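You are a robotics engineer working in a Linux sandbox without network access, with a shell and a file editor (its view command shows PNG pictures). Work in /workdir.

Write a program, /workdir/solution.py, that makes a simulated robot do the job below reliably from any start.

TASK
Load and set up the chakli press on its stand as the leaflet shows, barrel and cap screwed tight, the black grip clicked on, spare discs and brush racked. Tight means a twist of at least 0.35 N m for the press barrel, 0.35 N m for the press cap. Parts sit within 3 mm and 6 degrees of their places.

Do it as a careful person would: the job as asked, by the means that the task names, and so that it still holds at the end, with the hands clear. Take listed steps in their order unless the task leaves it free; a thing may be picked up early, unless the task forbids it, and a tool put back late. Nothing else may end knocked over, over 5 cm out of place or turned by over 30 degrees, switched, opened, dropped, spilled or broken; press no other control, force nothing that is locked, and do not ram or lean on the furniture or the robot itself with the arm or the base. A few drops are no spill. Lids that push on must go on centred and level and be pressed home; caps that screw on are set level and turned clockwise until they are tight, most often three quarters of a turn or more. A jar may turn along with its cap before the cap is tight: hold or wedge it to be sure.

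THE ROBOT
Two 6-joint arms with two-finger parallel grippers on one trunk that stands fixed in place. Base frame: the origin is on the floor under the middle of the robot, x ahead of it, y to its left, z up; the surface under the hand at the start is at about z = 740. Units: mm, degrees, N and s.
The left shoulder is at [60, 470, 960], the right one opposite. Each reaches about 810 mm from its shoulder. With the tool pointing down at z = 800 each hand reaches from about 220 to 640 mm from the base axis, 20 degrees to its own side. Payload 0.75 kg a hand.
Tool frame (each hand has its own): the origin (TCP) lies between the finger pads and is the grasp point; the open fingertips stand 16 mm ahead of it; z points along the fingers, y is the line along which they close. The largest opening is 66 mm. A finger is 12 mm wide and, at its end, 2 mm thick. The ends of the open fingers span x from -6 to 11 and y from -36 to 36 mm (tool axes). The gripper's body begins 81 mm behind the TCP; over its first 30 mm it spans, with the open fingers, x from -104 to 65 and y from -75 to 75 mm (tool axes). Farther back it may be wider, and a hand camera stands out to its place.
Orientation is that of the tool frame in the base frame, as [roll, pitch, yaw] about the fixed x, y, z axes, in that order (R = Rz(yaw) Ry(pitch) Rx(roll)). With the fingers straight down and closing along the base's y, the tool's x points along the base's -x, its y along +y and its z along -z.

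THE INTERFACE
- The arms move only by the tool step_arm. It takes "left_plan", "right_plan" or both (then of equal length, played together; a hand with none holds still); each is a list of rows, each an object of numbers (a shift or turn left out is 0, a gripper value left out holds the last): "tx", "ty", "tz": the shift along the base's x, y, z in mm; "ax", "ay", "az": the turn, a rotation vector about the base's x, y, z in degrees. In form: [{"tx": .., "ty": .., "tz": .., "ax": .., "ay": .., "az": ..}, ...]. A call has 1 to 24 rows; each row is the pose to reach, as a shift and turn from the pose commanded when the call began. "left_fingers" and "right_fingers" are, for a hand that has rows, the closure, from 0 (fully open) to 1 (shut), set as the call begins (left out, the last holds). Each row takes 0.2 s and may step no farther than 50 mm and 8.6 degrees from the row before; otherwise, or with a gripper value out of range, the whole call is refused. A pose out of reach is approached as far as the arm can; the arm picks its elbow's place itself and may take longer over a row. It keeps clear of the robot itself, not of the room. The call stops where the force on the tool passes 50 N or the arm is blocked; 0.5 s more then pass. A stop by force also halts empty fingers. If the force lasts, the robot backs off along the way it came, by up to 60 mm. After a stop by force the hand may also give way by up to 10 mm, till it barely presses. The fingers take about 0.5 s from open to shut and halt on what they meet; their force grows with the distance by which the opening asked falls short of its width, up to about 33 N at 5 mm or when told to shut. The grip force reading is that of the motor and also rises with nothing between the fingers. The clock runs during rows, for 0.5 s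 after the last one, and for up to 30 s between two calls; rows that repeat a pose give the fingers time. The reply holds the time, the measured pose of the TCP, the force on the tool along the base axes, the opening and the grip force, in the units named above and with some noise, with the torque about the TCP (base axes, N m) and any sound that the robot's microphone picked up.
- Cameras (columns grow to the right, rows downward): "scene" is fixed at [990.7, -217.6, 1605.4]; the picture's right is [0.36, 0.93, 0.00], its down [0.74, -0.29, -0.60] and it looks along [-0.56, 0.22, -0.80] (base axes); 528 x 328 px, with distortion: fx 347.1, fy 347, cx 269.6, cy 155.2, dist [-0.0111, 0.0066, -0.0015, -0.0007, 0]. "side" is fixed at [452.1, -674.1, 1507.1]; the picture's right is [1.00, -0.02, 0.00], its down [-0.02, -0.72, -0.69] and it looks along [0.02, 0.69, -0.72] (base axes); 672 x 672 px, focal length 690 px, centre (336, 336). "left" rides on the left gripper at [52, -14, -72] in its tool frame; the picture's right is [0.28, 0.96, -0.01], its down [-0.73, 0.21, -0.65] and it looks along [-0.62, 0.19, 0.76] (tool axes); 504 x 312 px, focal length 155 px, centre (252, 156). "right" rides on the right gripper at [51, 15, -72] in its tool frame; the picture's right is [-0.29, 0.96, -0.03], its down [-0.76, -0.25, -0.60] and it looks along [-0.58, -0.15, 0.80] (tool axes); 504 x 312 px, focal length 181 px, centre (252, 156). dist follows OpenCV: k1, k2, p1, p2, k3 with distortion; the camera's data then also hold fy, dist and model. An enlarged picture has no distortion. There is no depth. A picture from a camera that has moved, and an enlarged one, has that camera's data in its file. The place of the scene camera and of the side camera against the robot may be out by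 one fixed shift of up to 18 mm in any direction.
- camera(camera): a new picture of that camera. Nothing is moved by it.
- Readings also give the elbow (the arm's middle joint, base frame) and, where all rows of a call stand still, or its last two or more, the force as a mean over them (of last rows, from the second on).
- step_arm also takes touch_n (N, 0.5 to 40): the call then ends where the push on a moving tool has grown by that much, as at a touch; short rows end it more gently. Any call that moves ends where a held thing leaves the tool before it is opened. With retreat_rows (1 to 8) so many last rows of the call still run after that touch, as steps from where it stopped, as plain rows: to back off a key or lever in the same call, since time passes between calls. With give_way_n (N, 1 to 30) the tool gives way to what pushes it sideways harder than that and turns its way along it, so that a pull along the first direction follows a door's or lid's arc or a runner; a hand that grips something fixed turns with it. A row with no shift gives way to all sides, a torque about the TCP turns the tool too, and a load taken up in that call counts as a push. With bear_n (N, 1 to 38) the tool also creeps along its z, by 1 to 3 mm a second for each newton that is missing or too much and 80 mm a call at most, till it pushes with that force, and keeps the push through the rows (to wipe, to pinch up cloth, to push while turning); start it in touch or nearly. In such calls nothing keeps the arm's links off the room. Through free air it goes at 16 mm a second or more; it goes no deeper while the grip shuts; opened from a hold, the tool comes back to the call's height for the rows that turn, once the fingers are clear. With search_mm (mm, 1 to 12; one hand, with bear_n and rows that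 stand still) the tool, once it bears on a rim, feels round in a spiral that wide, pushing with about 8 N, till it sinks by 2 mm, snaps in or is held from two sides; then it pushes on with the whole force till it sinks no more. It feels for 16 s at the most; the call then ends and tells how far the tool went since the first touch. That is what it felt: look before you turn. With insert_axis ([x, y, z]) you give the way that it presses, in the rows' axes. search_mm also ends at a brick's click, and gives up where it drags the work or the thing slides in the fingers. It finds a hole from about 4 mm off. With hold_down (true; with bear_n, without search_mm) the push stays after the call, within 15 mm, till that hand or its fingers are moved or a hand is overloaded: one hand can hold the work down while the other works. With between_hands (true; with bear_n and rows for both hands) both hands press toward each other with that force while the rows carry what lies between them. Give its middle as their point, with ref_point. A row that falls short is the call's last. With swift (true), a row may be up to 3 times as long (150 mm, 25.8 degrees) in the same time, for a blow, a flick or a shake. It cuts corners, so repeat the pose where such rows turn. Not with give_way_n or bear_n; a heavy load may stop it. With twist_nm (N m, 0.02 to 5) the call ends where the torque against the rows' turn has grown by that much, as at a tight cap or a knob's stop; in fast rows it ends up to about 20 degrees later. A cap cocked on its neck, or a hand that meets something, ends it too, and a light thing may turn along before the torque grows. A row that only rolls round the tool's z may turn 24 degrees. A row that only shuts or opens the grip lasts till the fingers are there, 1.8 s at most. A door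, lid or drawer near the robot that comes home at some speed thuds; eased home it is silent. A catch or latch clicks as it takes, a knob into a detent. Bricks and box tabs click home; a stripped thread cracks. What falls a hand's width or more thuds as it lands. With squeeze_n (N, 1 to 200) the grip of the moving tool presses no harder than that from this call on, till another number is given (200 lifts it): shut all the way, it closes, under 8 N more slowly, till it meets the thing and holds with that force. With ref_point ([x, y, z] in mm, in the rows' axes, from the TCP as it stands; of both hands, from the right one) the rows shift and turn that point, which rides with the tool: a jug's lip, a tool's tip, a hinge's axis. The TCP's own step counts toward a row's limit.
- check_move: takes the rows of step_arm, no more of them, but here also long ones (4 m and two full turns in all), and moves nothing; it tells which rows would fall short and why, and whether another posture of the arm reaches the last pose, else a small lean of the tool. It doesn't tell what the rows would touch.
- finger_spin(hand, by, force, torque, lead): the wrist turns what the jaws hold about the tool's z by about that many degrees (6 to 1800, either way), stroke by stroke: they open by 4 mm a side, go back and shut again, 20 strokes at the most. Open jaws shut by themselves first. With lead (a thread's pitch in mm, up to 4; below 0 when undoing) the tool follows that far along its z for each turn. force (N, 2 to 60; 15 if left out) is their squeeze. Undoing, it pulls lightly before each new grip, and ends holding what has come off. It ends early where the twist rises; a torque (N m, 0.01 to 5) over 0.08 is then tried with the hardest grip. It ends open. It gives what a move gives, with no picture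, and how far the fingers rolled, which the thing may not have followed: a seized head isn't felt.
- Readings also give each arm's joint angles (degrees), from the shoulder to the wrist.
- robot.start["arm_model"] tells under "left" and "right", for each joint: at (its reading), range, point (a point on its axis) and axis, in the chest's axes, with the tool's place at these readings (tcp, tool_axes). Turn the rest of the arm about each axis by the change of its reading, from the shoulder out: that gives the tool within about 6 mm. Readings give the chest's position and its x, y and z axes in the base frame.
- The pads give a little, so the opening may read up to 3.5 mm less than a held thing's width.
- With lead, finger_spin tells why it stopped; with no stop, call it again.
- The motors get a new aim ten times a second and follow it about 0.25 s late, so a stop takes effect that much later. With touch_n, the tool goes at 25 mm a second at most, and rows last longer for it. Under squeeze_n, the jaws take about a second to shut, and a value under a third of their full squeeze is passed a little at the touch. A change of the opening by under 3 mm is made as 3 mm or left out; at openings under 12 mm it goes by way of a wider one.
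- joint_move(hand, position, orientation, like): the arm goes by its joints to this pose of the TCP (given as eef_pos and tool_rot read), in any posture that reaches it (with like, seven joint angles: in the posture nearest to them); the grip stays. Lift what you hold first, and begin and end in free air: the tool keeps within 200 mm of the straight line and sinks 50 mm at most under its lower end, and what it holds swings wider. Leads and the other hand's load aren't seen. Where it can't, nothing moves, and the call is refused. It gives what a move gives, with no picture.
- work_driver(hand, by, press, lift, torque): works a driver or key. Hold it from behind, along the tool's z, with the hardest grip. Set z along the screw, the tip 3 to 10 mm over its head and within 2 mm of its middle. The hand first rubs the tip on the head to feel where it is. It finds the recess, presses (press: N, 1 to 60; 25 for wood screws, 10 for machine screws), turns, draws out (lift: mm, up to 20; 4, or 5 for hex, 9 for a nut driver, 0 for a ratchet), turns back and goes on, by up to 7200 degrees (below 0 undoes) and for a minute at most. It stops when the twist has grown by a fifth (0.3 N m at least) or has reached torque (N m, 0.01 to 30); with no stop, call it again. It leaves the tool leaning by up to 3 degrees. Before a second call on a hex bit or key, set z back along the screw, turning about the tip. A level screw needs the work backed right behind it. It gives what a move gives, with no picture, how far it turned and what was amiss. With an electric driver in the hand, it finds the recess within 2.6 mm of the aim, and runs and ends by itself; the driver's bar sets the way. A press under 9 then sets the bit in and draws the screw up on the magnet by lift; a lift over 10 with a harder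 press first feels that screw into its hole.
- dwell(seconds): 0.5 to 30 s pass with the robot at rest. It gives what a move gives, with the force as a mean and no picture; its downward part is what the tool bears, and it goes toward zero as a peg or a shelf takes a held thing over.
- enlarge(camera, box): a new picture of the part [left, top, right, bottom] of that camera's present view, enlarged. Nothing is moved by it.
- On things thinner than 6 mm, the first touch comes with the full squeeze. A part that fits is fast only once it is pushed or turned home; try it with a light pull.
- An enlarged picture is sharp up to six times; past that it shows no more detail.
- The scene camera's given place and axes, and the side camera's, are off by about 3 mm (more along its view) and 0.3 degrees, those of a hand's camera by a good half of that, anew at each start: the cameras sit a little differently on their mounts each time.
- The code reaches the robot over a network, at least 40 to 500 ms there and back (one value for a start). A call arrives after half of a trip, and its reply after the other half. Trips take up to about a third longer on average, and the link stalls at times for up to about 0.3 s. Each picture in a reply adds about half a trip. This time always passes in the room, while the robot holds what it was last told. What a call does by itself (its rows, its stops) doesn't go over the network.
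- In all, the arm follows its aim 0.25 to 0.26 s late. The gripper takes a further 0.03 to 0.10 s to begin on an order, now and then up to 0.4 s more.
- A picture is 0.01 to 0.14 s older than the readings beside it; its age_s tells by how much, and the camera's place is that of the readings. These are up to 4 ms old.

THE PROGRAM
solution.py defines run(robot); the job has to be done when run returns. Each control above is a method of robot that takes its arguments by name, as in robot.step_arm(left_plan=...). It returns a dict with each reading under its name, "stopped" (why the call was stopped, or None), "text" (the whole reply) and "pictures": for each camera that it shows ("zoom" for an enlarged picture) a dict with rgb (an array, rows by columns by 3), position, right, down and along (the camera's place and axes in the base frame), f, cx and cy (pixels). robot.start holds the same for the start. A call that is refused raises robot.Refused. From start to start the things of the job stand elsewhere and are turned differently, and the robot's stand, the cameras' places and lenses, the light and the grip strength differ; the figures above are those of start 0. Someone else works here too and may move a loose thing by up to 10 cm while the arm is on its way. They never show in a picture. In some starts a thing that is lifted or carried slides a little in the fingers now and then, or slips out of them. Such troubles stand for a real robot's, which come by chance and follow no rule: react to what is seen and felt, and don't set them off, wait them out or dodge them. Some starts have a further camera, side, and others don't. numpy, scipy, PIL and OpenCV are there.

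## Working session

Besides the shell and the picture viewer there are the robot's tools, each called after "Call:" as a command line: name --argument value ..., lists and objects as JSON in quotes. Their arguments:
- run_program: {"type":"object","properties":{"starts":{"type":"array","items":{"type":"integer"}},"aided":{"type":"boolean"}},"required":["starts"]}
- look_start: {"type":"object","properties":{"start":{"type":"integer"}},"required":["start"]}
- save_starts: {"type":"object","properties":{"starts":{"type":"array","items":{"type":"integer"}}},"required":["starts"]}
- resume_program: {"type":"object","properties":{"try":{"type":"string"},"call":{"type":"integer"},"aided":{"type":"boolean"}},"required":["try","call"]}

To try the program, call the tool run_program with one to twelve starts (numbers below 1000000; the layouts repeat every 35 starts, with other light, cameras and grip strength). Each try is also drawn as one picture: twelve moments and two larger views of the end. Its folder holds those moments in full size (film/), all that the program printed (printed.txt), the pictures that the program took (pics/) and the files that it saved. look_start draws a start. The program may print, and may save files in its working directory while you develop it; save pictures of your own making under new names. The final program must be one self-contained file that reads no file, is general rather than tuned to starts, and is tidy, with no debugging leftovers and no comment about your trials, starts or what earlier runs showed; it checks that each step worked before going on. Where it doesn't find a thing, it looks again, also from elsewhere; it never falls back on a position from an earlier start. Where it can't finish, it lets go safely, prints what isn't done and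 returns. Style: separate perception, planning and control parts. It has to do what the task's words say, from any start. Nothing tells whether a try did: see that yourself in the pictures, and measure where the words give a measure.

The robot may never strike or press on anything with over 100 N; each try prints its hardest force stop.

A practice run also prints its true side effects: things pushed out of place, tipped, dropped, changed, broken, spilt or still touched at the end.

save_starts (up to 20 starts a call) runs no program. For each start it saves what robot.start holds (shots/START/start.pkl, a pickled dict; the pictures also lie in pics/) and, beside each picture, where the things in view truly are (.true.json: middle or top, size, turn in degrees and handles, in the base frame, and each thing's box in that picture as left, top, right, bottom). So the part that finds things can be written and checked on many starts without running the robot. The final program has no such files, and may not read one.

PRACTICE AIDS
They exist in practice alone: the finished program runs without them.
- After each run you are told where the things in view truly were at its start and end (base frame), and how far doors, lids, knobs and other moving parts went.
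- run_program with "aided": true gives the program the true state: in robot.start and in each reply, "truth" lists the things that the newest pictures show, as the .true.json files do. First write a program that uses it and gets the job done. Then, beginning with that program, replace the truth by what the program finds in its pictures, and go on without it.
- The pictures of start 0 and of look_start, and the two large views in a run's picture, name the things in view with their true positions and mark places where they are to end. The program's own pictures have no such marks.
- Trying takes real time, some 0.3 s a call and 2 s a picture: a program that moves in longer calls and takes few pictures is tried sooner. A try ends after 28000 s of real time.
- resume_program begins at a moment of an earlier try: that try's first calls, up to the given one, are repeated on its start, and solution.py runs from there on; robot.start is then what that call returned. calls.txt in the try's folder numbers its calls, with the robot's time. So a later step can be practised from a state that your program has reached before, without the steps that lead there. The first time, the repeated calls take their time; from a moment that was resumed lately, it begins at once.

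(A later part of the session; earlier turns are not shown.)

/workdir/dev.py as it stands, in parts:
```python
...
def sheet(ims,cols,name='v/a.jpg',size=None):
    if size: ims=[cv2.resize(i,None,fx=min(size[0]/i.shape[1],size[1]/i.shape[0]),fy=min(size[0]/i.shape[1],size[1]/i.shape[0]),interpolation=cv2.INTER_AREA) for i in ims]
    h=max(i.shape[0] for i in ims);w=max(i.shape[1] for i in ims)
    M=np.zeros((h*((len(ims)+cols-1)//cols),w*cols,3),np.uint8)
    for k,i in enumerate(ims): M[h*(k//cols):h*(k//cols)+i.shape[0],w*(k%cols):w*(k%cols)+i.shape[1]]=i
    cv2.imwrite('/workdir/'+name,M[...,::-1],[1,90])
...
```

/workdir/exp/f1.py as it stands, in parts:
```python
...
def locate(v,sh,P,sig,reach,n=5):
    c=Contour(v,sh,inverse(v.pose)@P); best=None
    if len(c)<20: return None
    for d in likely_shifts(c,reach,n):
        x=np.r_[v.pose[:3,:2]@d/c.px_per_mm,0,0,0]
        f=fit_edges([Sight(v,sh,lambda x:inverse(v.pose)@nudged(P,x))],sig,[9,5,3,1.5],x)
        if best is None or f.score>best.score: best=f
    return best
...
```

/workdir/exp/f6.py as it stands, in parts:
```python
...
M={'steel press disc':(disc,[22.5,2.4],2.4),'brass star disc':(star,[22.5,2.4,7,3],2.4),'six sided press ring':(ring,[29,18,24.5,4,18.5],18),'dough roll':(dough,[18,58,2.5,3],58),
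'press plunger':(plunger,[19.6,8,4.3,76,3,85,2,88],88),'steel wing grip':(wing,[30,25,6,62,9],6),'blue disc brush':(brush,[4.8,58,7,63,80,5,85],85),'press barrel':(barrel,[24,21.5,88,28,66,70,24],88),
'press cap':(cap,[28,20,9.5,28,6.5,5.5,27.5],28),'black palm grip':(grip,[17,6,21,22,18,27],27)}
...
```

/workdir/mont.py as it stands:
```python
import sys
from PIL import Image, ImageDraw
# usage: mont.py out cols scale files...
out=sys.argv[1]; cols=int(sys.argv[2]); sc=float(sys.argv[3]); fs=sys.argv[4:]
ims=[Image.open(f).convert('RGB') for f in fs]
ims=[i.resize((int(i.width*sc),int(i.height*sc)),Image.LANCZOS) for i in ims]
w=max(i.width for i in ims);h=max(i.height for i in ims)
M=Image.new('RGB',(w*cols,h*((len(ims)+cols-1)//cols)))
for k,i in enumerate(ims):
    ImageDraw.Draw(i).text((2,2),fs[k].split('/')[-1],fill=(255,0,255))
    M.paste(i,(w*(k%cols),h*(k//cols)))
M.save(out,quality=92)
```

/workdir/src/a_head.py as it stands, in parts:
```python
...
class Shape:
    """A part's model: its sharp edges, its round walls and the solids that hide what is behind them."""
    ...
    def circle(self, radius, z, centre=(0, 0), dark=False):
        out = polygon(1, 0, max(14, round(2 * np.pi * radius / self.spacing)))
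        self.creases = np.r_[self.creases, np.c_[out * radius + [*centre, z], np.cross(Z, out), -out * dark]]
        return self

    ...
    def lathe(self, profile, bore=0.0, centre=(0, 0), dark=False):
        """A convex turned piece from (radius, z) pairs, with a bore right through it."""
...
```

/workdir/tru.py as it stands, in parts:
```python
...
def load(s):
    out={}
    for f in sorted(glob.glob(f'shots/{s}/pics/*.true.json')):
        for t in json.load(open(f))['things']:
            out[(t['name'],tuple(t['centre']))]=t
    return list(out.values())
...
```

View /workdir/start0/pics/000_side.png

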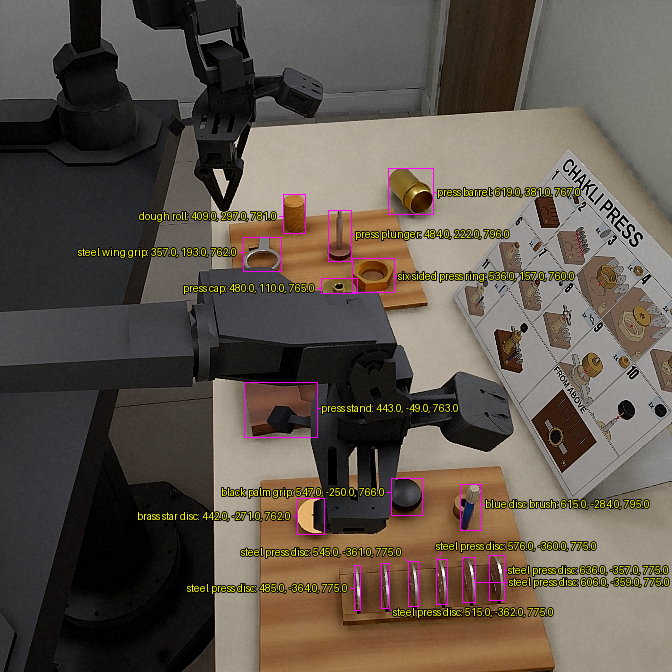

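```bash
cd /workdir && cat exp/base.py exp/f1.py exp/f3.py exp/f6.py exp/geo.py tru.py exp/e2.py
```

```text
import numpy as np, pickle, time
from scipy.spatial.transform import Rotation as Rot
def rv(v): return Rot.from_rotvec(np.asarray(v,float),degrees=True).as_matrix()
def vr(R): return Rot.from_matrix(R).as_rotvec(degrees=True)
DOWN=np.diag([-1.,1,-1])
SH={'left':np.array([60,470,960.]),'right':np.array([60,-470,960.])}
def ori(yaw,lean=0): return rv([0,0,yaw])@rv([0,-lean,0])@DOWN
def proj(c,p):
    d=np.array(p)-c['position']; z=d@c['along']
    return np.array([c['cx']+c['f']*(d@c['right'])/z,c['cy']+c['f']*(d@c['down'])/z]),z
class B:
    def __init__(s,robot):
        s.robot=robot; s.r=robot.start; s.log=[('start',{},robot.start)]
        s.cmd={h:s.pose(h) for h in SH}
    def pose(s,h): return np.array(s.r[h+'_eef_pos']),Rot.from_euler('xyz',s.r[h+'_tool_rot'],degrees=True).as_matrix()
    def call(s,n,**k):
        t=time.time(); r=getattr(s.robot,n)(**k); r['real']=time.time()-t
        if 'left_eef_pos' in r: s.r=r
        r['cmd']=dict(s.cmd)
        s.log.append((n,k,r)); return r
    def go(s,h,p,R,step=30,rel=False,hold=0,**k):
        p0,R0=s.pose(h) if rel else s.cmd[h]
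        d=np.array(p)-p0; w=vr(R@R0.T); n=int(max(np.linalg.norm(d)/step,np.linalg.norm(w)/8))+1
        m=(n+19)//20; n=(n+m-1)//m
        for j in range(m):
            rows=[dict(zip(['tx','ty','tz','ax','ay','az'],map(float,np.r_[d,w]*(i+1)/n/m))) for i in range(n)]
            s.cmd[h]=(s.cmd[h][0]+d/m,rv(w/m)@s.cmd[h][1])
            r=s.call('step_arm',**{h+'_plan':rows+rows[-1:]*hold},**k)
            if r['stopped']: print('STOP',r['stopped'])
        return r
    def save(s,n='log.pkl'): pickle.dump(s.log,open(n,'wb'))
import sys; sys.path.insert(0,'/workdir')
from dev import *
from tru import load
names='top sx pitch sw y0 y1 hx hy hr hd kx ky kr kh kb'.split()
g0=np.array([24,0,28,1.8,24,68,0,-30,29.5,8,80,-52,9.7,22,6.8])
def stand(g):
    top,sx,pitch,sw,y0,y1,hx,hy,hr,hd,kx,ky,kr,kh,kb=g
    s=Shape(4.13)
    hexa=lambda z:polygon(hr/np.cos(np.pi/6),z,6,30,(hx,hy))
    s.prism(rectangle(-100,100,-75,75,-top),top,Hull(hexa(-hd),hexa(5)))
    s.loop(hexa(0),True).loop(hexa(-hd))
    for i in range(6):
        x=sx+pitch*(i-2.5); s.loop(rectangle(x-sw,x+sw,y0,y1,0),True)
    s.lathe([(kr,0),(kr,kh)],5.5,(kx,ky)).circle(kb,kh,(kx,ky))
    return s
def locate(v,sh,P,sig,reach,n=5):
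    c=Contour(v,sh,inverse(v.pose)@P); best=None
    if len(c)<20: return None
    for d in likely_shifts(c,reach,n):
        x=np.r_[v.pose[:3,:2]@d/c.px_per_mm,0,0,0]
        f=fit_edges([Sight(v,sh,lambda x:inverse(v.pose)@nudged(P,x))],sig,[9,5,3,1.5],x)
        if best is None or f.score>best.score: best=f
    return best
if __name__=='__main__':
    sh=stand(g0); out=[];ims=[]
    for run in sys.argv[1:]:
        L=pickle.load(open(f'runs/{run}/log.pkl','rb'))
        t=[t for t in L[0][2]['truth'] if t['name']=='press stand'][0]; s=(t['size'][0]+t['size'][1])/350
        P=shift([*t['centre'][:2],t['centre'][2]+1*s])@turn(Z*t['yaw'])@S(s)
        for n,k,r in L:
            if 'left_eef_pos' in r: last=r
            if 'touch_n' in k: break
            if n!='enlarge': continue
            v=View(r['pictures']['zoom']); t0=time.time()
            f=locate(v,sh,P,[30]*3+[6]*3,30)
            if f is None: continue
            out.append((run,k['camera'],r['pictures']['zoom'],{a:b for a,b in last.items() if a!='pictures'},P,inverse(v.pose)@nudged(P,f.unknowns),f.score))
            print(run,k['camera'],f.unknowns,round(f.score,2),f.counts,round(time.time()-t0,2)) if run.endswith('12') else 0
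            ims.append(draw(v,[Contour(v,sh,out[-1][5])]))
    pickle.dump(out,open('exp/standfits.pkl','wb'))
    print(np.array([o[-1] for o in out]))
    sheet(ims[2:50:4],4)
from geo import *
from scipy.optimize import least_squares
D=pickle.load(open('exp/standfits2.pkl','rb'))
K=[0,1,3,4,5,6]
class Ch:
    def __init__(s,st,h):
        m=st['arm_model'][h]; o=np.array([0,0,960.])
        s.at=np.array(m['at'])[K]; s.p=np.array(m['point'])[K]+o; s.a=unit(np.array(m['axis'])[K])
        ax=np.array(m['tool_axes']); s.T=frame(np.array(m['tcp'])+o,ax[1],ax[2])
    def fk(s,q,jac=False):
        M=np.eye(4); P=[];A=[]
        for p,a,d in zip(s.p,s.a,q-s.at):
            P.append(carry(M,p));A.append(M[:3,:3]@a); M=M@turn(a*d,p)
        T=M@s.T
        if jac:
            P=np.array(P);A=np.array(A); return T,np.r_[np.radians(np.cross(A,T[:3,3]-P)).T,A.T],P,A
        return T
    def q(s,r,h):
        q=np.array(r[h+'_joint angles'])[K]; T,J,_,_=s.fk(q,True)
        return q+np.linalg.lstsq(np.r_[J,np.eye(6)],np.r_[difference(rpose(r,h),T),np.zeros(6)],rcond=None)[0]
    def grav(s,q):
        T,J,P,A=s.fk(q,True); pts=[(P[2],2,1.0),(P[3],3,.5),(P[4],4,.3),(P[5],5,.7)]
        return np.array([sum(m*np.cross(p-P[i],-Z)@A[i] for p,k,m in pts if k>i) for i in range(6)])*9.81e-3
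if __name__=='__main__':
 for run in sorted({d[0] for d in D}):
  st=pickle.load(open(f'runs/{run}/log.pkl','rb'))[0][2]
  for h in('right','left'):
    ch=Ch(st,h); O=[]
    for d in D:
        if d[0]==run and d[1]==h and d[6]>.55:
            q=ch.q(d[3],h); Tr=rpose(d[3],h); O.append((q,inverse(Tr)@View(d[2]).pose,d[4],d[5],ch.grav(q),difference(Tr,ch.fk(q))))
    for sg in(1e-4,.3):
        sig=np.r_[[3]*6,[1.7]*3,[.2]*3,.4,.4,.4,.01,.01,.3,.003,[sg]*6]
        def res(x,show=False):
            R=[]
            for q,M,P,C,g,_ in O:
                T=ch.fk(q+x[:6]+g*x[19:25]); true=nudged(P@S(1+x[18]),x[12:18])@inverse(C); true=nudged(P,x[12:18])@S(1+x[18])@inverse(C)@S(1/(1+x[18]))@inverse(nudged(M,x[6:12]))
                R.append(difference(true,T))
            if show: return np.array(R)
            return np.r_[(np.array(R)/[.3,.3,.3,.1,.1,.1]).ravel(),x/sig]
        x=least_squares(res,np.zeros(25)).x
        print(run[-2:],h[0],x[:6],x[6:12],x[20:24],'res',res(x,1).std(0))
    print('   mount std',np.std([difference(o[1],O[0][1]) for o in O],0),'fk',np.abs([o[5] for o in O]).max(0))
from geo import *
from f1 import locate
def disc(g): return Shape(2.53).lathe([(g[0],0),(g[0],g[1])])
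def star(g):
    s=disc(g); a=polygon(g[2],g[1],6,0); b=polygon(g[3],g[1],6,30); s.spacing=1.53
    return s.loop(np.stack([a,b],1).reshape(-1,3))
def ring(g):
    a,h,rb,zl,rh=g
    s=Shape(2.53).prism(polygon(a/np.cos(np.pi/6),0,6,30),h,drilling(rb,zl,h))
    s.solids[0]=(Hull(polygon(a/np.cos(np.pi/6),zl,6,30),polygon(a/np.cos(np.pi/6),h,6,30)),drilling(rb,0,h))
    s.solids.append((Hull(polygon(a,0),polygon(a,zl+.1)),drilling(rh,-1,h)))
    return s.circle(rb,h).circle(rb,zl).circle(rh,zl).circle(rh,0)
def dough(g):
    r,h,c,cz=g; return Shape(2.53).lathe([(r-c,0),(r,cz),(r,h-cz),(r-c,h)])
def plunger(g):
    r,h,rr,z1,rt,z2,re,z3=g
    return Shape(2.53).lathe([(r,0),(r,h)]).lathe([(rr,h),(rr,z1)]).lathe([(rt,z1),(rt,z2),(re,z3)])
def wing(g):
    ro,ri,h,l,w=g; s=Shape(2.53).lathe([(ro,0),(ro,h)],ri).circle(ri,h).circle(ri,0)
    for d in(1,-1):
        for z in (0,h):
            c=rectangle(d*28.8,d*l,-w,w,z)
            for a,b in zip(c,c[1:]): s.line(a,b)
        s.solids.append((Hull(c,c-Z*h),None))
    return s
def brush(g):
    r,z1,rb,z2,z3,rt,z4=g
    return Shape(2.53).lathe([(r,0),(r,z1)]).lathe([(r+.8,z1),(rb,z2),(rb,z3),(rt,z4)])
def barrel(g):
    r,ri,h,rc,z0,z1,rn=g
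    return Shape(2.53).lathe([(r,0),(r,z0)],ri).lathe([(rc,z0),(rc,z1)],ri).lathe([(rn,z1),(rn,h)],ri).circle(ri,0).circle(ri,h)
def cap(g):
    r,h,rb,hb,rh,rh2,rt=g
    return Shape(2.53).lathe([(r,0),(rt,h)],rh2).lathe([(rb,h),(rb,hb)],rh).circle(rh,hb).circle(rh2,hb-1)
def grip(g):
    r0,z1,r,z2,rt,h=g
    return Shape(2.53).lathe([(r0,0),(r,z1),(r,z2),(rt,h)],dark=True)
M={'steel press disc':(disc,[22.5,2.4],2.4),'brass star disc':(star,[22.5,2.4,7,3],2.4),'six sided press ring':(ring,[29,18,24.5,4,18.5],18),'dough roll':(dough,[18,58,2.5,3],58),
'press plunger':(plunger,[19.6,8,4.3,76,3,85,2,88],88),'steel wing grip':(wing,[30,25,6,62,9],6),'blue disc brush':(brush,[4.8,58,7,63,80,5,85],85),'press barrel':(barrel,[24,21.5,88,28,66,70,24],88),
'press cap':(cap,[28,20,9.5,28,6.5,5.5,27.5],28),'black palm grip':(grip,[17,6,21,22,18,27],27)}
if __name__=='__main__':
  Ls=[pickle.load(open(f,'rb')) for f in glob.glob('runs/006*/log.pkl')]
  from tru import load
  ims=[]
  for name,(mk,g,h) in M.items():
    obs=[]; sh=mk(np.array(g,float)); items=[]
    for L in Ls:
        T={}
        for n,k,r in L:
            for t in r.get('truth',[]): T.setdefault(t['name'],t)
        items+=[(T,r['pictures']['zoom']) for n,k,r in L if r.get('tag')==name]
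    T={}
    for t in load(17): T.setdefault(t['name'],t)
    for f in glob.glob('runs/004*/pics/0[12]*zoom.png'):
        p=json.load(open(f[:-3]+'json')); p['rgb']=cv2.imread(f)[...,::-1]; v=View(p)
        if length(v.project(carry(inverse(v.pose),T[name]['centre']))-336)<30: items.append((T,p))
    for T,p in items:
        t=T[name]; s=sum(T['press stand']['size'][:2])/350; v=View(p); best=None
        for ya in ((0,) if t['tilt']==0 else (0,90,180,270)):
          for yy in ((0,30) if 'star' in name else (0,)):
            P=shift(t['centre'])@turn(Z*(t['yaw']+ya+yy))@turn(Y*t['tilt'])@S(s)@shift(-Z*h/2)
            f=locate(v,sh,P,[8]*3+[3]*3,28,8)
            if f and (best is None or f.score>best[0].score): best=(f,P,ya+yy)
        if best and best[0].score>.4: obs.append([v,inverse(v.pose)@nudged(best[1],best[0].unknowns),best[2]])
    print(name,len(obs),[o[2] for o in obs],end=' ')
    gs=np.ones(len(g))*1.5; gs[{'press barrel':2,'blue disc brush':6,'black palm grip':2,'press plunger':7}.get(name,0)]=.01
    g=refine(mk,g,obs,(2,2,1.5,1,1,1),sig=(4,4,4,2,2,2),gs=gs)
    for o in (obs[-1],obs[-3]):
        c=Contour(o[0],mk(g),o[1]); im=draw(o[0],[c],2); lo=np.maximum(c.pixels.min(0)*2-20,0).astype(int); hi=(c.pixels.max(0)*2+20).astype(int)
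        ims.append(im[lo[1]:hi[1],lo[0]:hi[0]])
  sheet(ims,5,size=(400,400))
import sys; sys.path.insert(0,'/workdir')
from dev import *
from scipy.spatial import cKDTree
def refine(make,g,obs,rounds=(2,1.5,1,1),sig=(10,10,10,5,5,5),gs=2):
    g=np.array(g,float); gi=g.copy(); gs=np.ones(len(g))*gs
    for reach in rounds:
        sh=make(g); pert=[make(g+0.02*e) for e in np.eye(len(g))]
        H=np.diag(gs**-2.); b=H@(gi-g); sc=[]
        for o in obs:
            v,P=o[:2]
            sight=Sight(v,sh,lambda x:nudged(P,x))
            f=fit_edges([sight],sig,[reach,reach]); o[1]=P=nudged(P,f.unknowns); sc.append(f.score)
            c=sight.contour(np.zeros(6))
            e=edge_equations(sight,np.zeros(6),np.arange(6),np.array(sig,float),reach)
            if not e: continue
            J,off,bel,wide,nar=e
            G=[]
            for p in pert:
                q=p.outline(inverse(P)[:3,3])[:,:3]; d,i=cKDTree(q).query(c.points)
                G.append(((v.project(carry(P,q[i]))-c.pixels)*c.normals).sum(1)/.02*(d<.2))
            J=np.c_[np.array(G).T,J]; s=max(1,reach*c.px_per_mm/3)
            w=bel*np.exp(-.5*(off/s)**2); w/=(w.sum(1,keepdims=True)+.25)*s*s
            A=J.T@(J*w.sum(1)[:,None]); r=J.T@(w*off).sum(1); n=len(g)
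            A[n:,n:]+=np.diag(np.array(sig,float)**-2)
            K=A[:n,n:]@np.linalg.inv(A[n:,n:]); H+=A[:n,:n]-K@A[n:,:n]; b+=r[:n]-K@r[n:]
        g+=np.linalg.solve(H,b)
    print(g,np.mean(sc).round(3))
    return g
import json,glob,sys,pickle,os
import numpy as np
def load(s):
    out={}
    for f in sorted(glob.glob(f'shots/{s}/pics/*.true.json')):
        for t in json.load(open(f))['things']:
            out[(t['name'],tuple(t['centre']))]=t
    return list(out.values())
if __name__=='__main__':
    S=sorted(int(x) for x in os.listdir('shots'))
    names=sorted({t['name'] for s in S for t in load(s)})
    print(names)
    for n in sys.argv[1:]:
        print(n)
        for s in S:
            for t in load(s):
                if t['name']==n: print(s,*[int(v) for v in t['centre']],'|',*[int(v) for v in t['size']],'|',t['yaw'],t['tilt'],t['foot_top_z'])
def look(b,cam,p,half,c=None):
    if c is None: c=b.call('camera',camera=cam)['pictures'][cam]
    u,z=proj(c,p); H,W=c['rgb'].shape[:2]; h=min(max(half*c['f']/z,H/12),H/2); w=h*W/H
    u=np.clip(u,[w,h],[W-w,H-h])
    return b.call('enlarge',camera=cam,box=[int(u[0]-w),int(u[1]-h),int(u[0]+w),int(u[1]+h)])
def run(robot):
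    b=B(robot)
    b.go('left',[200,650,1100],ori(40))
    b.go('right',[200,-650,1100],ori(-40))
    T={}
    for cam in ('scene','side'):
        r=b.call('camera',camera=cam)
        for t in r['truth']: T.setdefault(t['name'],t)
        for t in T.values():
            look(b,cam,t['centre'],max(t['size'])*.65+15,r['pictures'][cam])['tag']=t['name']
    for n,t in T.items():
        c=np.array(t['centre']); c[2]=t['foot_top_z'][1]
        h='left' if c[1]>0 else 'right'
        d=c-SH[h]; a=np.degrees(np.arctan2(d[1],d[0])); rr=np.hypot(*d[:2]); e=np.r_[d[:2]/rr,0]
        p0,R0=b.cmd[h]
        if p0[2]<900: b.go(h,[p0[0],p0[1],900],R0)
        for dz,yaw,lean in ((110,0,0),(50,0,0),(50,90,0)):
            p=c-e*max(0,rr-570)+[0,0,dz]; p[2]=max(p[2],880+dz-50)
            b.go(h,p,ori(a+yaw,lean),hold=2)
            look(b,h,t['centre'],max(t['size'])*.65+15)['tag']=n
        if n=='press stand':
            b.go(h,p+[0,0,40],ori(a))
            b.go(h,[350,np.sign(c[1])*350,950],ori(0))
    for h in SH:
        b.go(h,[350,SH[h][1]*1.3,950],ori(0))
        for f in (0,0.5,1):
            b.go(h,*b.cmd[h],hold=3,**{h+'_fingers':f})
            b.call('camera',camera=h)['tag']='fingers'
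            b.call('enlarge',camera=h,box=[126,78,378,234])['tag']='fingers'
    print(b.call('check_move',right_plan=[{'tx':900}])['text'][:600])
    print(b.call('check_move',right_plan=[{'tx':1}])['text'][:600])
    b.save()
```

```bash
cd /workdir && ls v runs runs/004_start17/pics | head -120; python -c "
from tru import *
for t in load(3): print(t)
"
```

```text
runs:
003_start0
004_start17
005_start12
005_start29
005_start3
006_start20
006_start6
007_start4
007_start8
008_start4
008_start8

runs/004_start17/pics:
000_left.json
000_left.png
000_right.json
000_right.png
000_scene.json
000_scene.png
000_side.json
000_side.png
002_zoom.json
002_zoom.png
003_zoom.json
003_zoom.png
004_zoom.json
004_zoom.png
005_zoom.json
005_zoom.png
006_zoom.json
006_zoom.png
007_zoom.json
007_zoom.png
009_side.json
009_side.png
010_zoom.json
010_zoom.png
011_zoom.json
011_zoom.png
012_zoom.json
012_zoom.png
013_zoom.json
013_zoom.png
014_zoom.json
014_zoom.png
015_zoom.json
015_zoom.png
016_zoom.json
016_zoom.png
017_zoom.json
017_zoom.png
018_zoom.json
018_zoom.png
019_zoom.json
019_zoom.png
020_zoom.json
020_zoom.png

v:
a.jpg
b.jpg
side0.jpg
side1.jpg
side2.jpg
{'name': 'press stand', 'centre': [385.0, -17.0, 760.0], 'size': [201.0, 151.0, 46.0], 'yaw': 145.0, 'tilt': 0, 'foot_top_z': [737.0, 783.0], 'box': [285, 313, 360, 415]}
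{'name': 'steel press disc', 'centre': [371.0, -306.0, 771.0], 'size': [45.0, 45.0, 2.0], 'yaw': 78.0, 'tilt': 90, 'foot_top_z': [746.0, 796.0], 'box': [403, 238, 416, 258]}
{'name': 'steel press disc', 'centre': [401.0, -312.0, 771.0], 'size': [45.0, 45.0, 2.0], 'yaw': 78.0, 'tilt': 90, 'foot_top_z': [746.0, 796.0], 'box': [391, 231, 404, 251]}
{'name': 'steel press disc', 'centre': [430.0, -319.0, 771.0], 'size': [45.0, 45.0, 2.0], 'yaw': 78.0, 'tilt': 90, 'foot_top_z': [746.0, 796.0], 'box': [379, 225, 392, 244]}
{'name': 'steel press disc', 'centre': [460.0, -325.0, 771.0], 'size': [45.0, 45.0, 2.0], 'yaw': 78.0, 'tilt': 90, 'foot_top_z': [746.0, 796.0], 'box': [367, 218, 381, 237]}
{'name': 'steel press disc', 'centre': [489.0, -331.0, 771.0], 'size': [45.0, 45.0, 2.0], 'yaw': 78.0, 'tilt': 90, 'foot_top_z': [746.0, 796.0], 'box': [358, 212, 369, 225]}
{'name': 'steel press disc', 'centre': [519.0, -338.0, 771.0], 'size': [45.0, 45.0, 2.0], 'yaw': 78.0, 'tilt': 90, 'foot_top_z': [746.0, 796.0], 'box': [344, 205, 358, 222]}
{'name': 'six sided press ring', 'centre': [554.0, 180.0, 758.0], 'size': [58.0, 67.0, 18.0], 'yaw': -170.0, 'tilt': 0, 'foot_top_z': [749.0, 767.0], 'box': [197, 384, 234, 419]}
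{'name': 'brass star disc', 'centre': [351.0, -212.0, 759.0], 'size': [45.0, 45.0, 2.0], 'yaw': -109.0, 'tilt': 0, 'foot_top_z': [758.0, 760.0], 'box': [390, 278, 412, 297]}
{'name': 'dough roll', 'centre': [415.0, 273.0, 778.0], 'size': [36.0, 36.0, 58.0], 'yaw': 51.0, 'tilt': 0, 'foot_top_z': [749.0, 808.0], 'box': [246, 449, 269, 482]}
{'name': 'press plunger', 'centre': [540.0, 246.0, 793.0], 'size': [40.0, 40.0, 89.0], 'yaw': 106.0, 'tilt': 0, 'foot_top_z': [749.0, 838.0], 'box': [194, 409, 216, 444]}
{'name': 'steel wing grip', 'centre': [346.0, 270.0, 761.0], 'size': [125.0, 60.0, 6.0], 'yaw': 114.0, 'tilt': 0, 'foot_top_z': [758.0, 764.0], 'box': [277, 452, 312, 519]}
{'name': 'blue disc brush', 'centre': [505.0, -258.0, 792.0], 'size': [14.0, 14.0, 86.0], 'yaw': -127.0, 'tilt': 0, 'foot_top_z': [749.0, 834.0]}
{'name': 'press barrel', 'centre': [548.0, 356.0, 773.0], 'size': [56.0, 56.0, 89.0], 'yaw': 30.0, 'tilt': 90, 'foot_top_z': [745.0, 801.0], 'box': [151, 448, 184, 506]}
{'name': 'press cap', 'centre': [450.0, 199.0, 763.0], 'size': [56.0, 56.0, 28.0], 'yaw': 68.0, 'tilt': 0, 'foot_top_z': [749.0, 777.0], 'box': [246, 414, 277, 447]}
{'name': 'black palm grip', 'centre': [415.0, -241.0, 762.0], 'size': [42.0, 42.0, 27.0], 'yaw': -173.0, 'tilt': 0, 'foot_top_z': [749.0, 776.0]}
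```

```bash
cd /workdir && cat > /tmp/m.py <<'E'
import sys; sys.path.insert(0,'/workdir')
from dev import *
ims=[]
for run in ('006_start6','006_start20'):
    L=pickle.load(open(f'runs/{run}/log.pkl','rb'))
    for name in ('press barrel','press cap','black palm grip','six sided press ring'):
        ims+=[r['pictures']['zoom']['rgb'] for n,k,r in L if r.get('tag')==name][-4:]
sheet(ims,4,size=(380,235))
E
python /tmp/m.py
```

```text
(no output)
```

View /workdir/v/a.jpg

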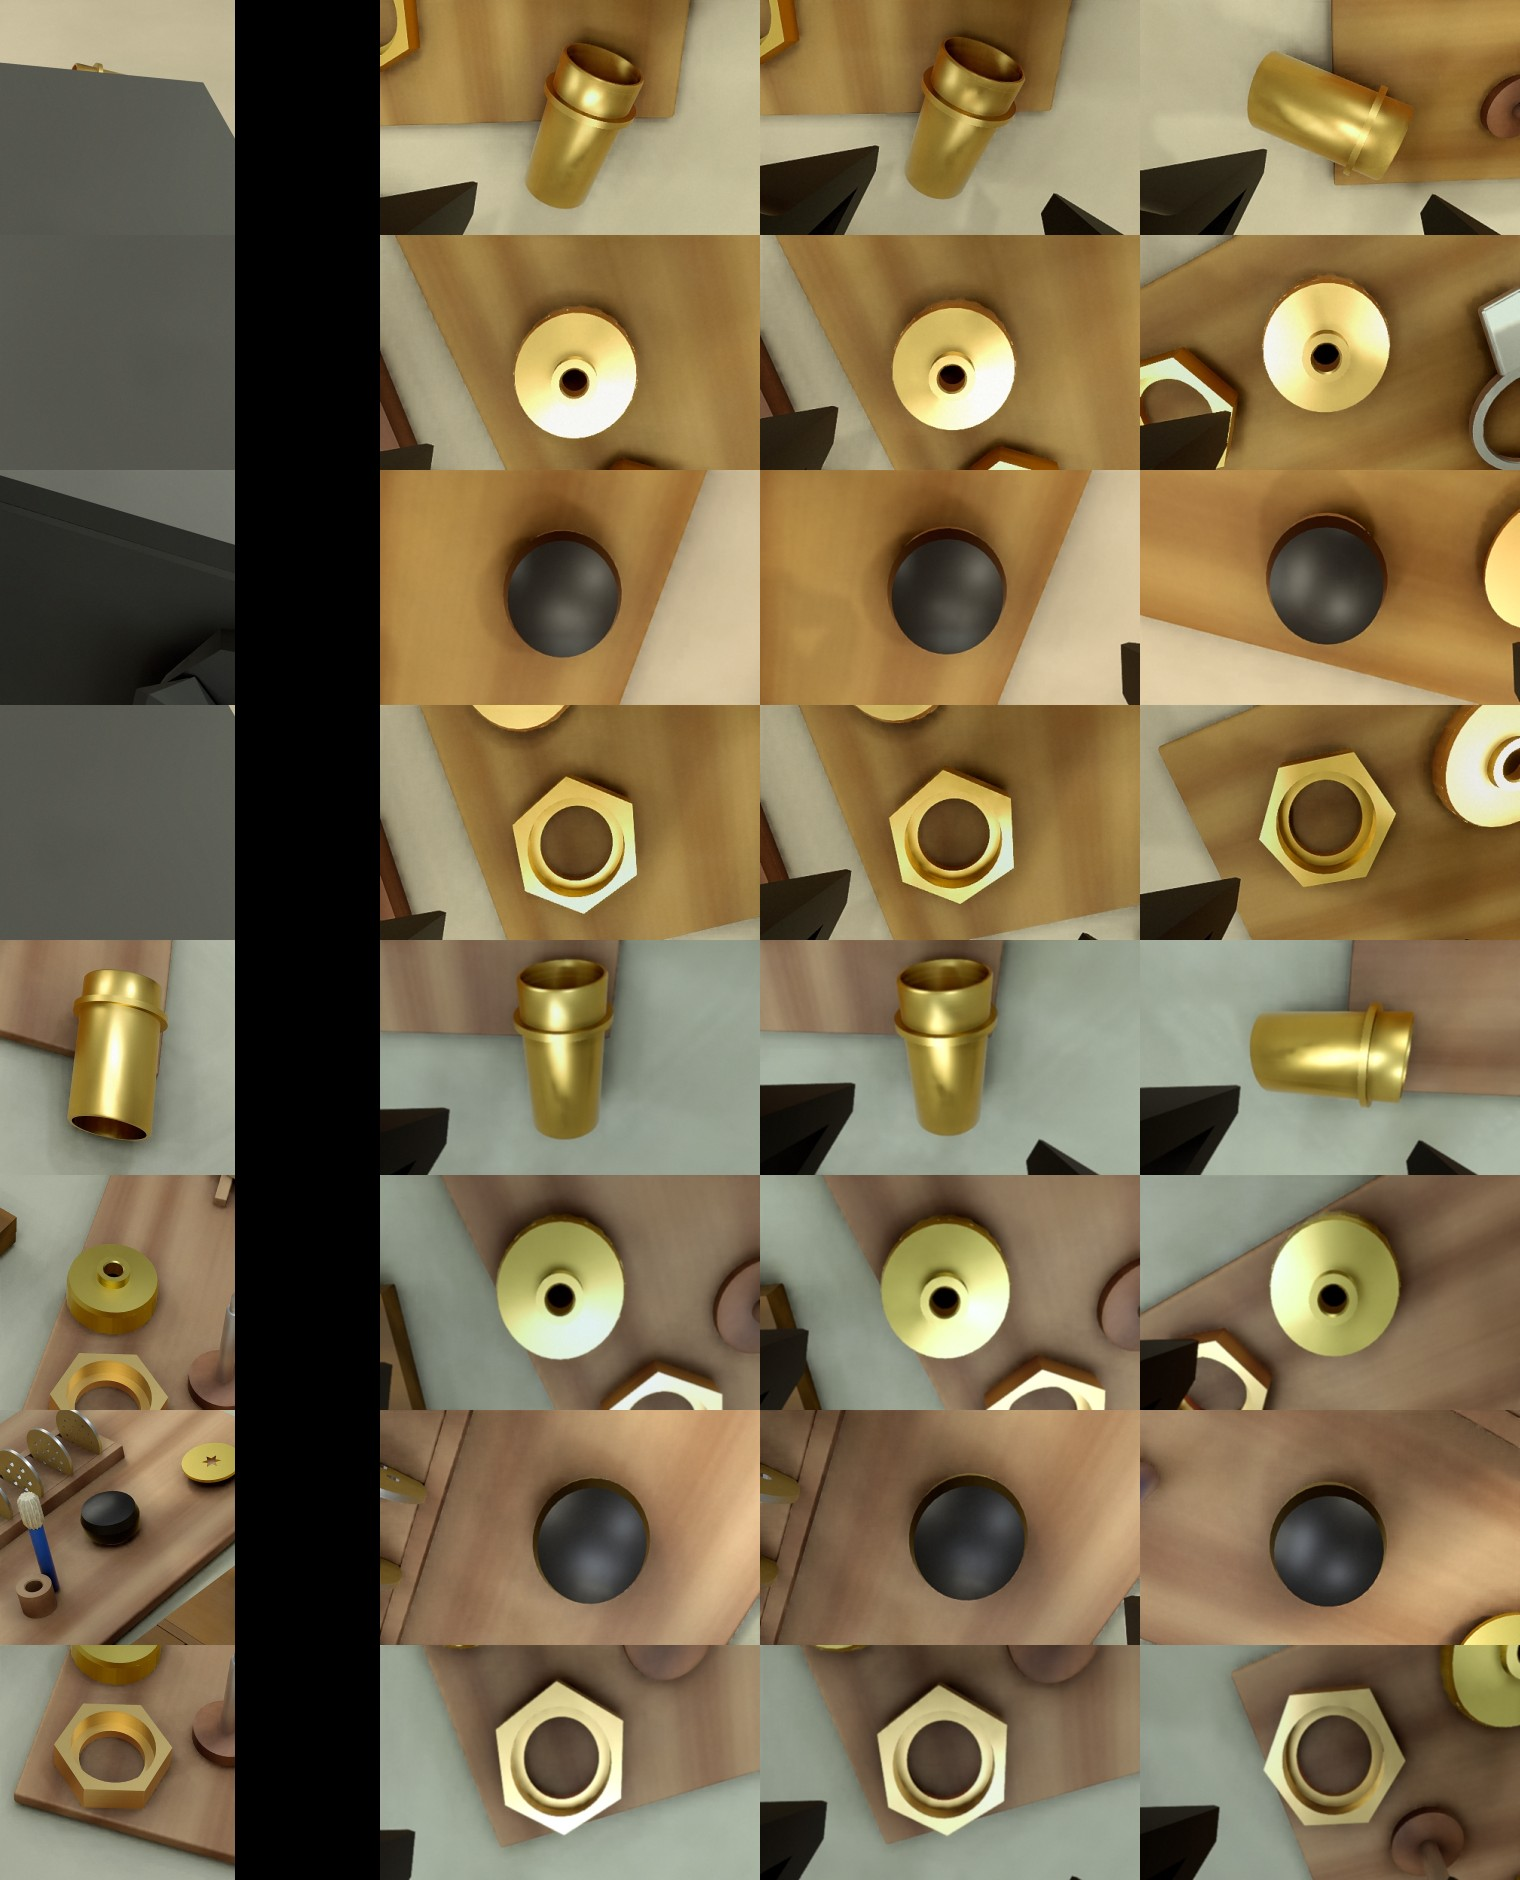

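```bash
cd /workdir && python mont.py v/b.jpg 3 0.8 runs/004_start17/pics/00[2-7]_zoom.png
```

```text
(no output)
```

View /workdir/v/b.jpg

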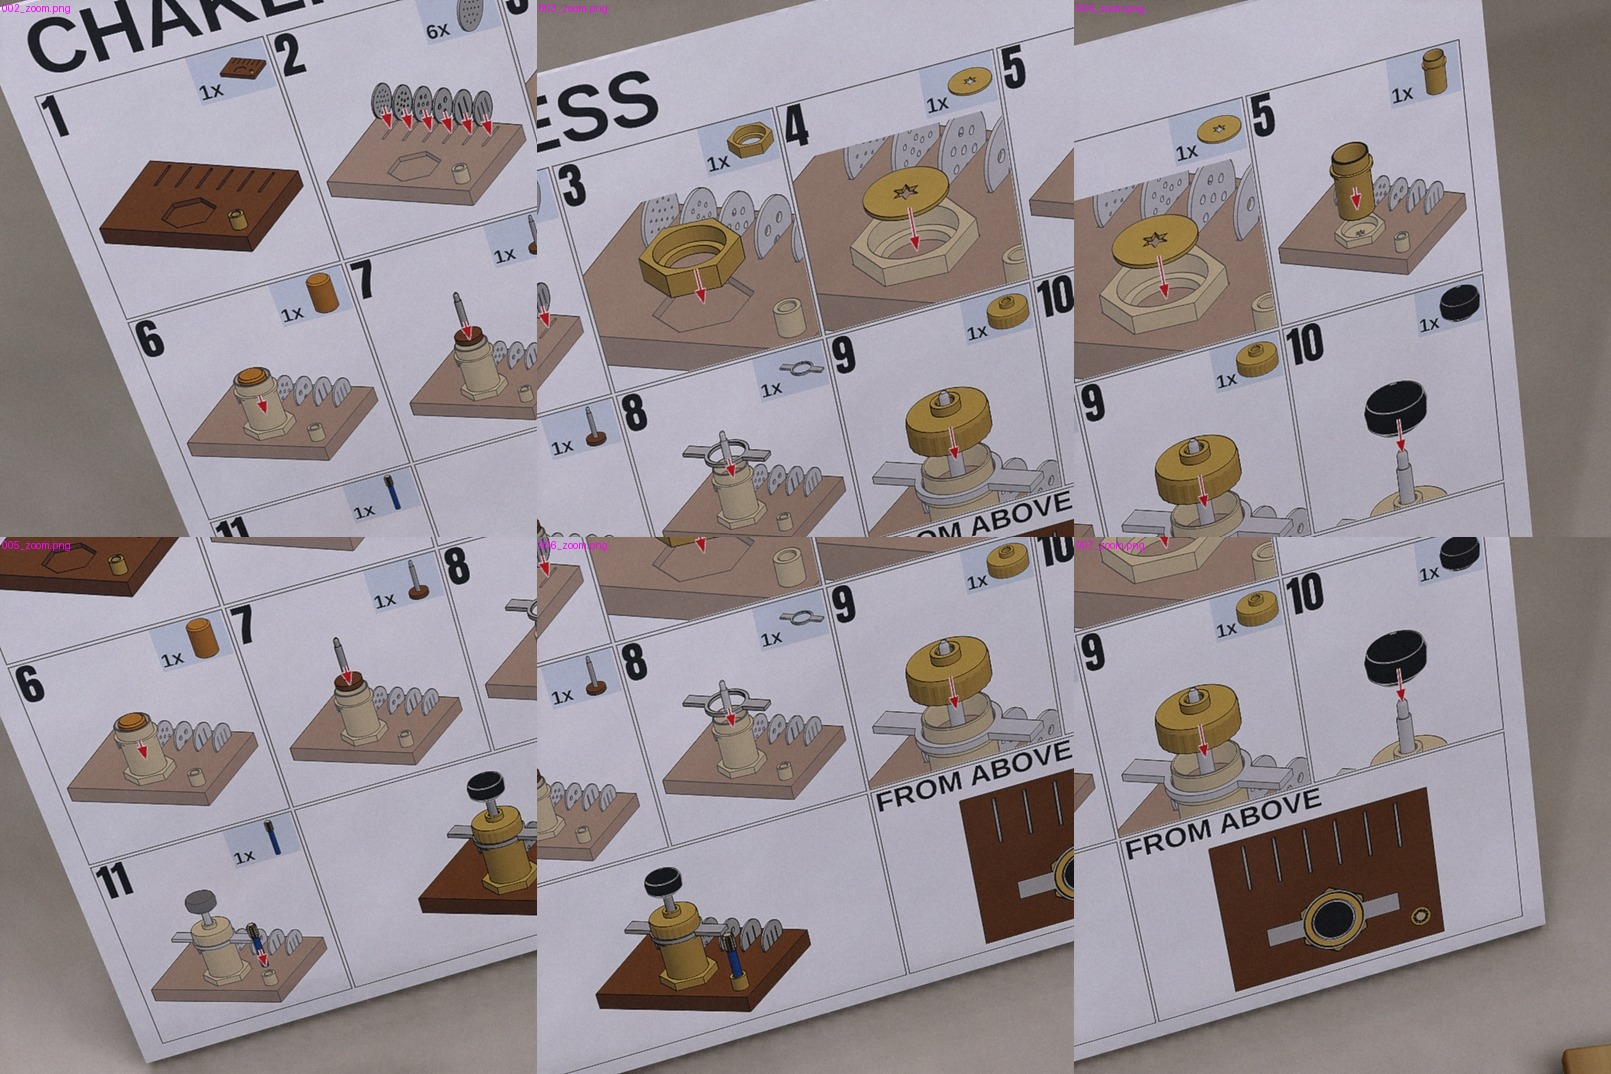

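```bash
cd /workdir && python - <<'E'
import re
s=open('exp/f6.py').read()
s=s.replace("""    r,h,rb,hb,rh,rh2,rt=g
    return Shape(2.53).lathe([(r,0),(rt,h)],rh2).lathe([(rb,h),(rb,hb)],rh).circle(rh,hb).circle(rh2,hb-1)""",
"""    r,h,rb,hb,rh,rh2,z2,z3=g
    return Shape(2.53).lathe([(r,0),(r,h),(rb,z2)],rh).lathe([(rb,z2),(rb,hb)],rh).circle(rh,hb).circle(rh2,z3)""")
s=s.replace("[28,20,9.5,28,6.5,5.5,27.5]","[28,19,9.5,28,6.5,5.8,21,20]")
s=s.replace("(0,90,180,270)","range(0,360,12)").replace("  for name,(mk,g,h) in M.items():\n","  for name,(mk,g,h) in M.items():\n    if not any(a in name for a in sys.argv[1:]): continue\n")
s=s.replace("f=locate(v,sh,P,[8]*3+[3]*3,28,8)","f=locate(v,sh,P,[8]*3+[3,3,6],28,8 if t['tilt']==0 else 3)")
s=s.replace("for o in (obs[-1],obs[-3]):","for o in obs[-5:]:")
open('exp/f6.py','w').write(s)
E
cd /workdir && time PYTHONPATH=exp python exp/f6.py barrel cap palm
```

```text
Traceback (most recent call last):
  File "/workdir/exp/f6.py", line 1, in <module>
    from geo import *
  File "/workdir/exp/geo.py", line 2, in <module>
    from dev import *
  File "/workdir/dev.py", line 4, in <module>
    for _f in sorted(glob.glob('/workdir/src/[a-y]_*.py')): exec(compile(open(_f).read(),_f,'exec'))
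                                                            ~~~~^^^^^^^^^^^^^^^^^^^^^^^^^^^^^^^^^^^^
  File "/workdir/src/a_head.py", line 9, in <module>
    import cv2
ModuleNotFoundError: No module named 'cv2'

real	0m0.044s
user	0m0.035s
sys	0m0.008s
```

View /workdir/v/a.jpg

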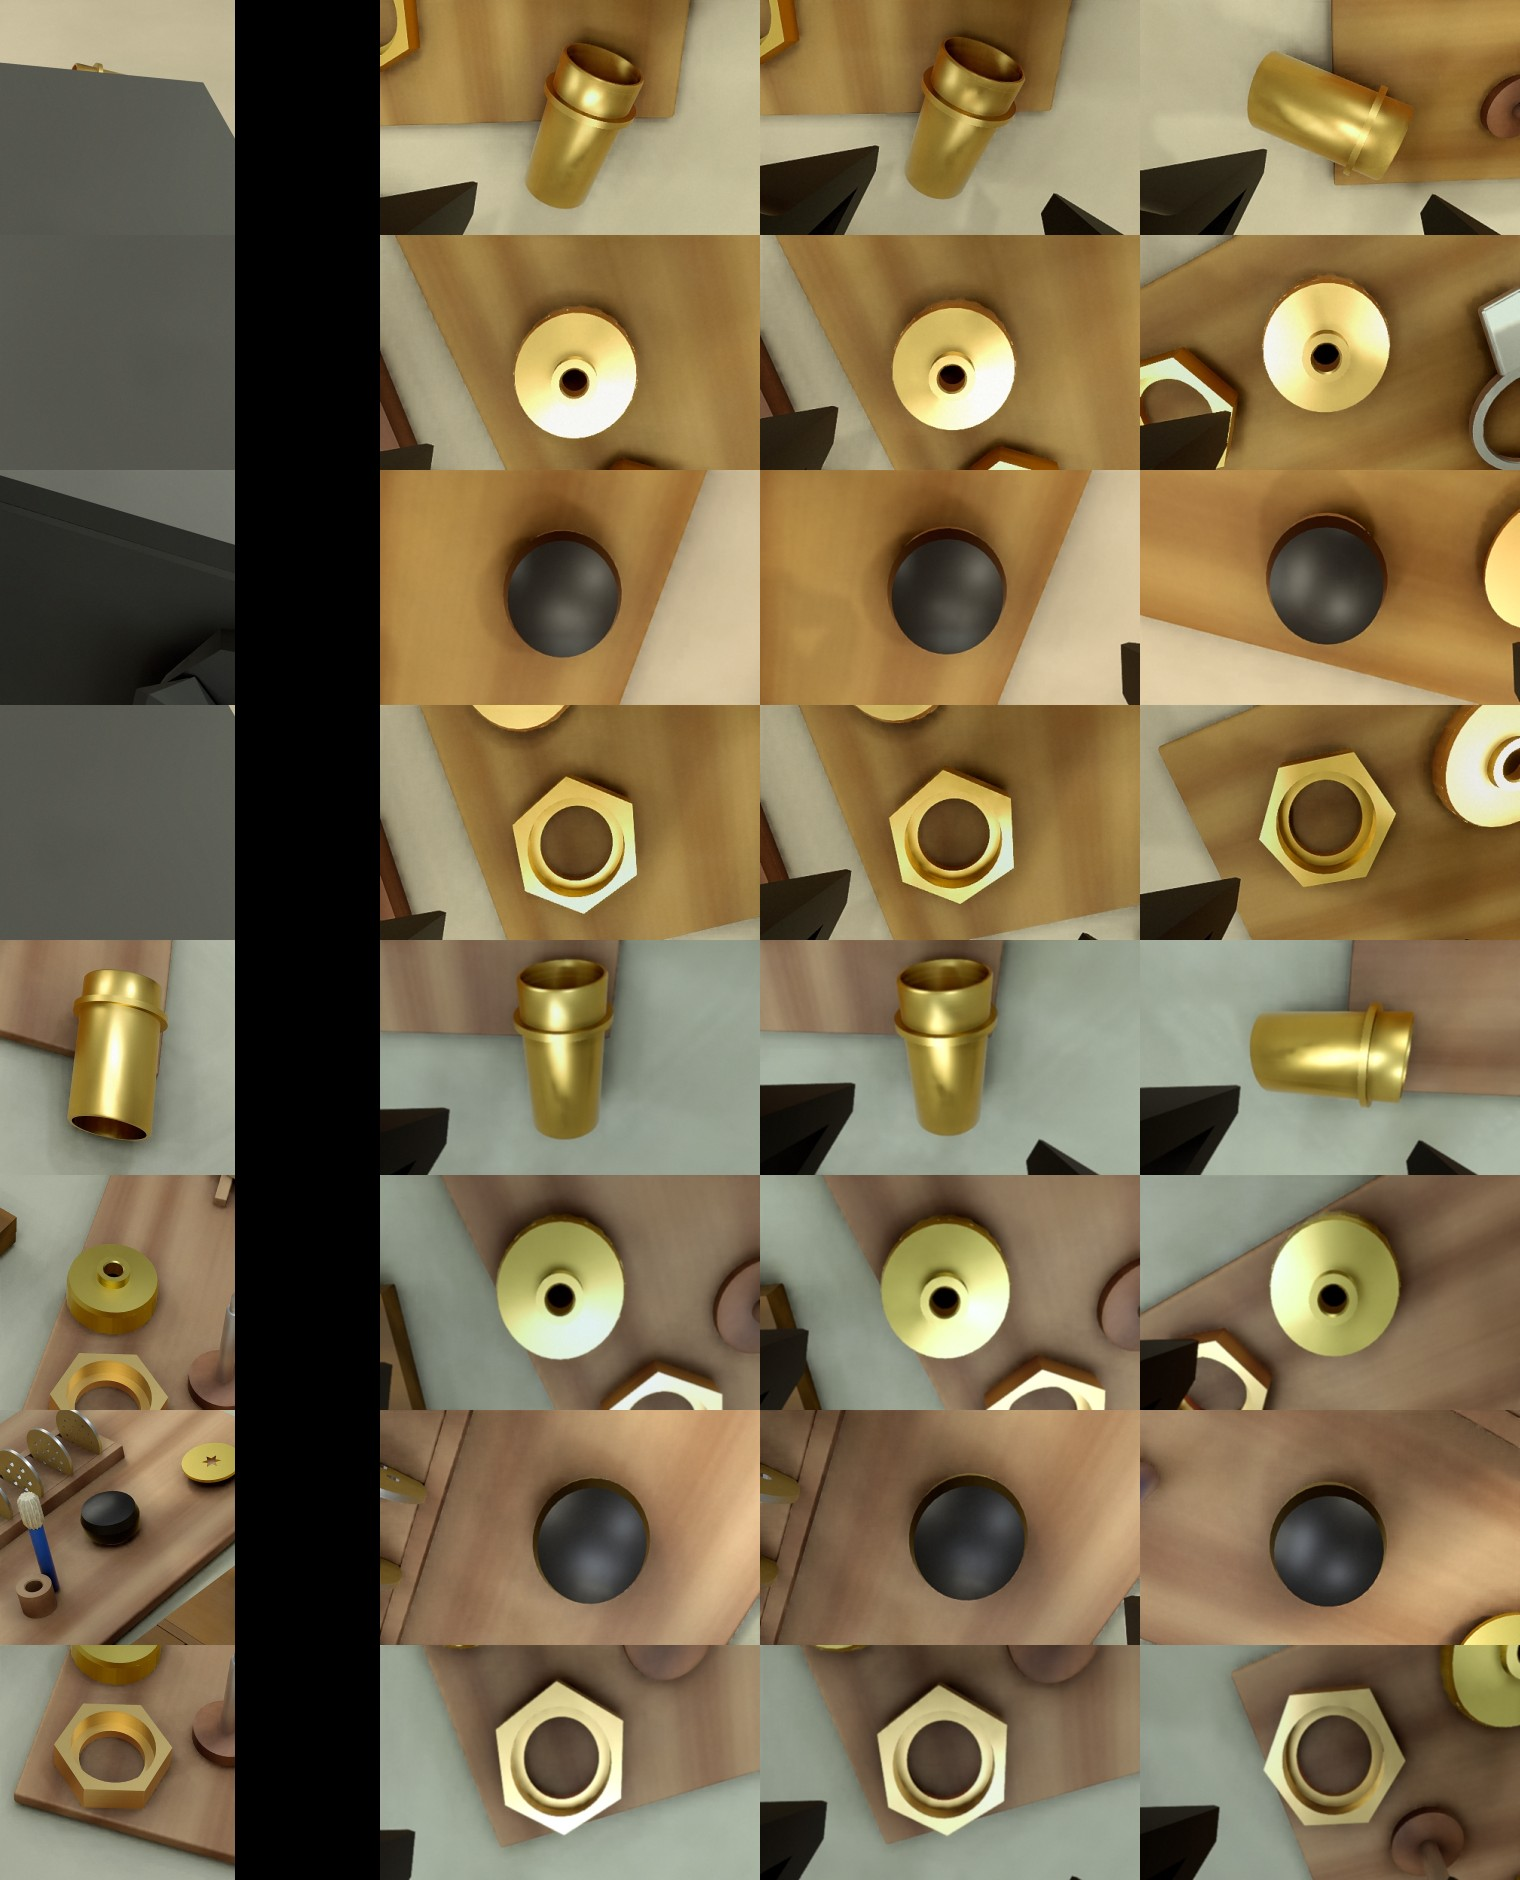

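```bash
cd /workdir; sed -i 's/sheet(ims,5,size=(400,400))/sheet(ims,5,size=(300,300))/' exp/f6.py; time python exp/f6.py barrel cap palm
```

```text
press barrel 10 [144, 132, 144, 132, 144, 192, 216, 216, 192, 168] [23.74 21.83 88.   28.05 65.99 70.02 23.76] 0.692
press cap 10 [0, 0, 0, 0, 0, 0, 0, 0, 0, 0] [28.   17.07  9.95 28.63  5.99  5.58 21.54 16.57] 0.645
black palm grip 8 [0, 0, 0, 0, 0, 0, 0, 0] [15.42  5.56 21.   18.81 19.06 26.22] 0.744
real	0m16.119s
user	0m15.707s
sys	0m0.360s
```

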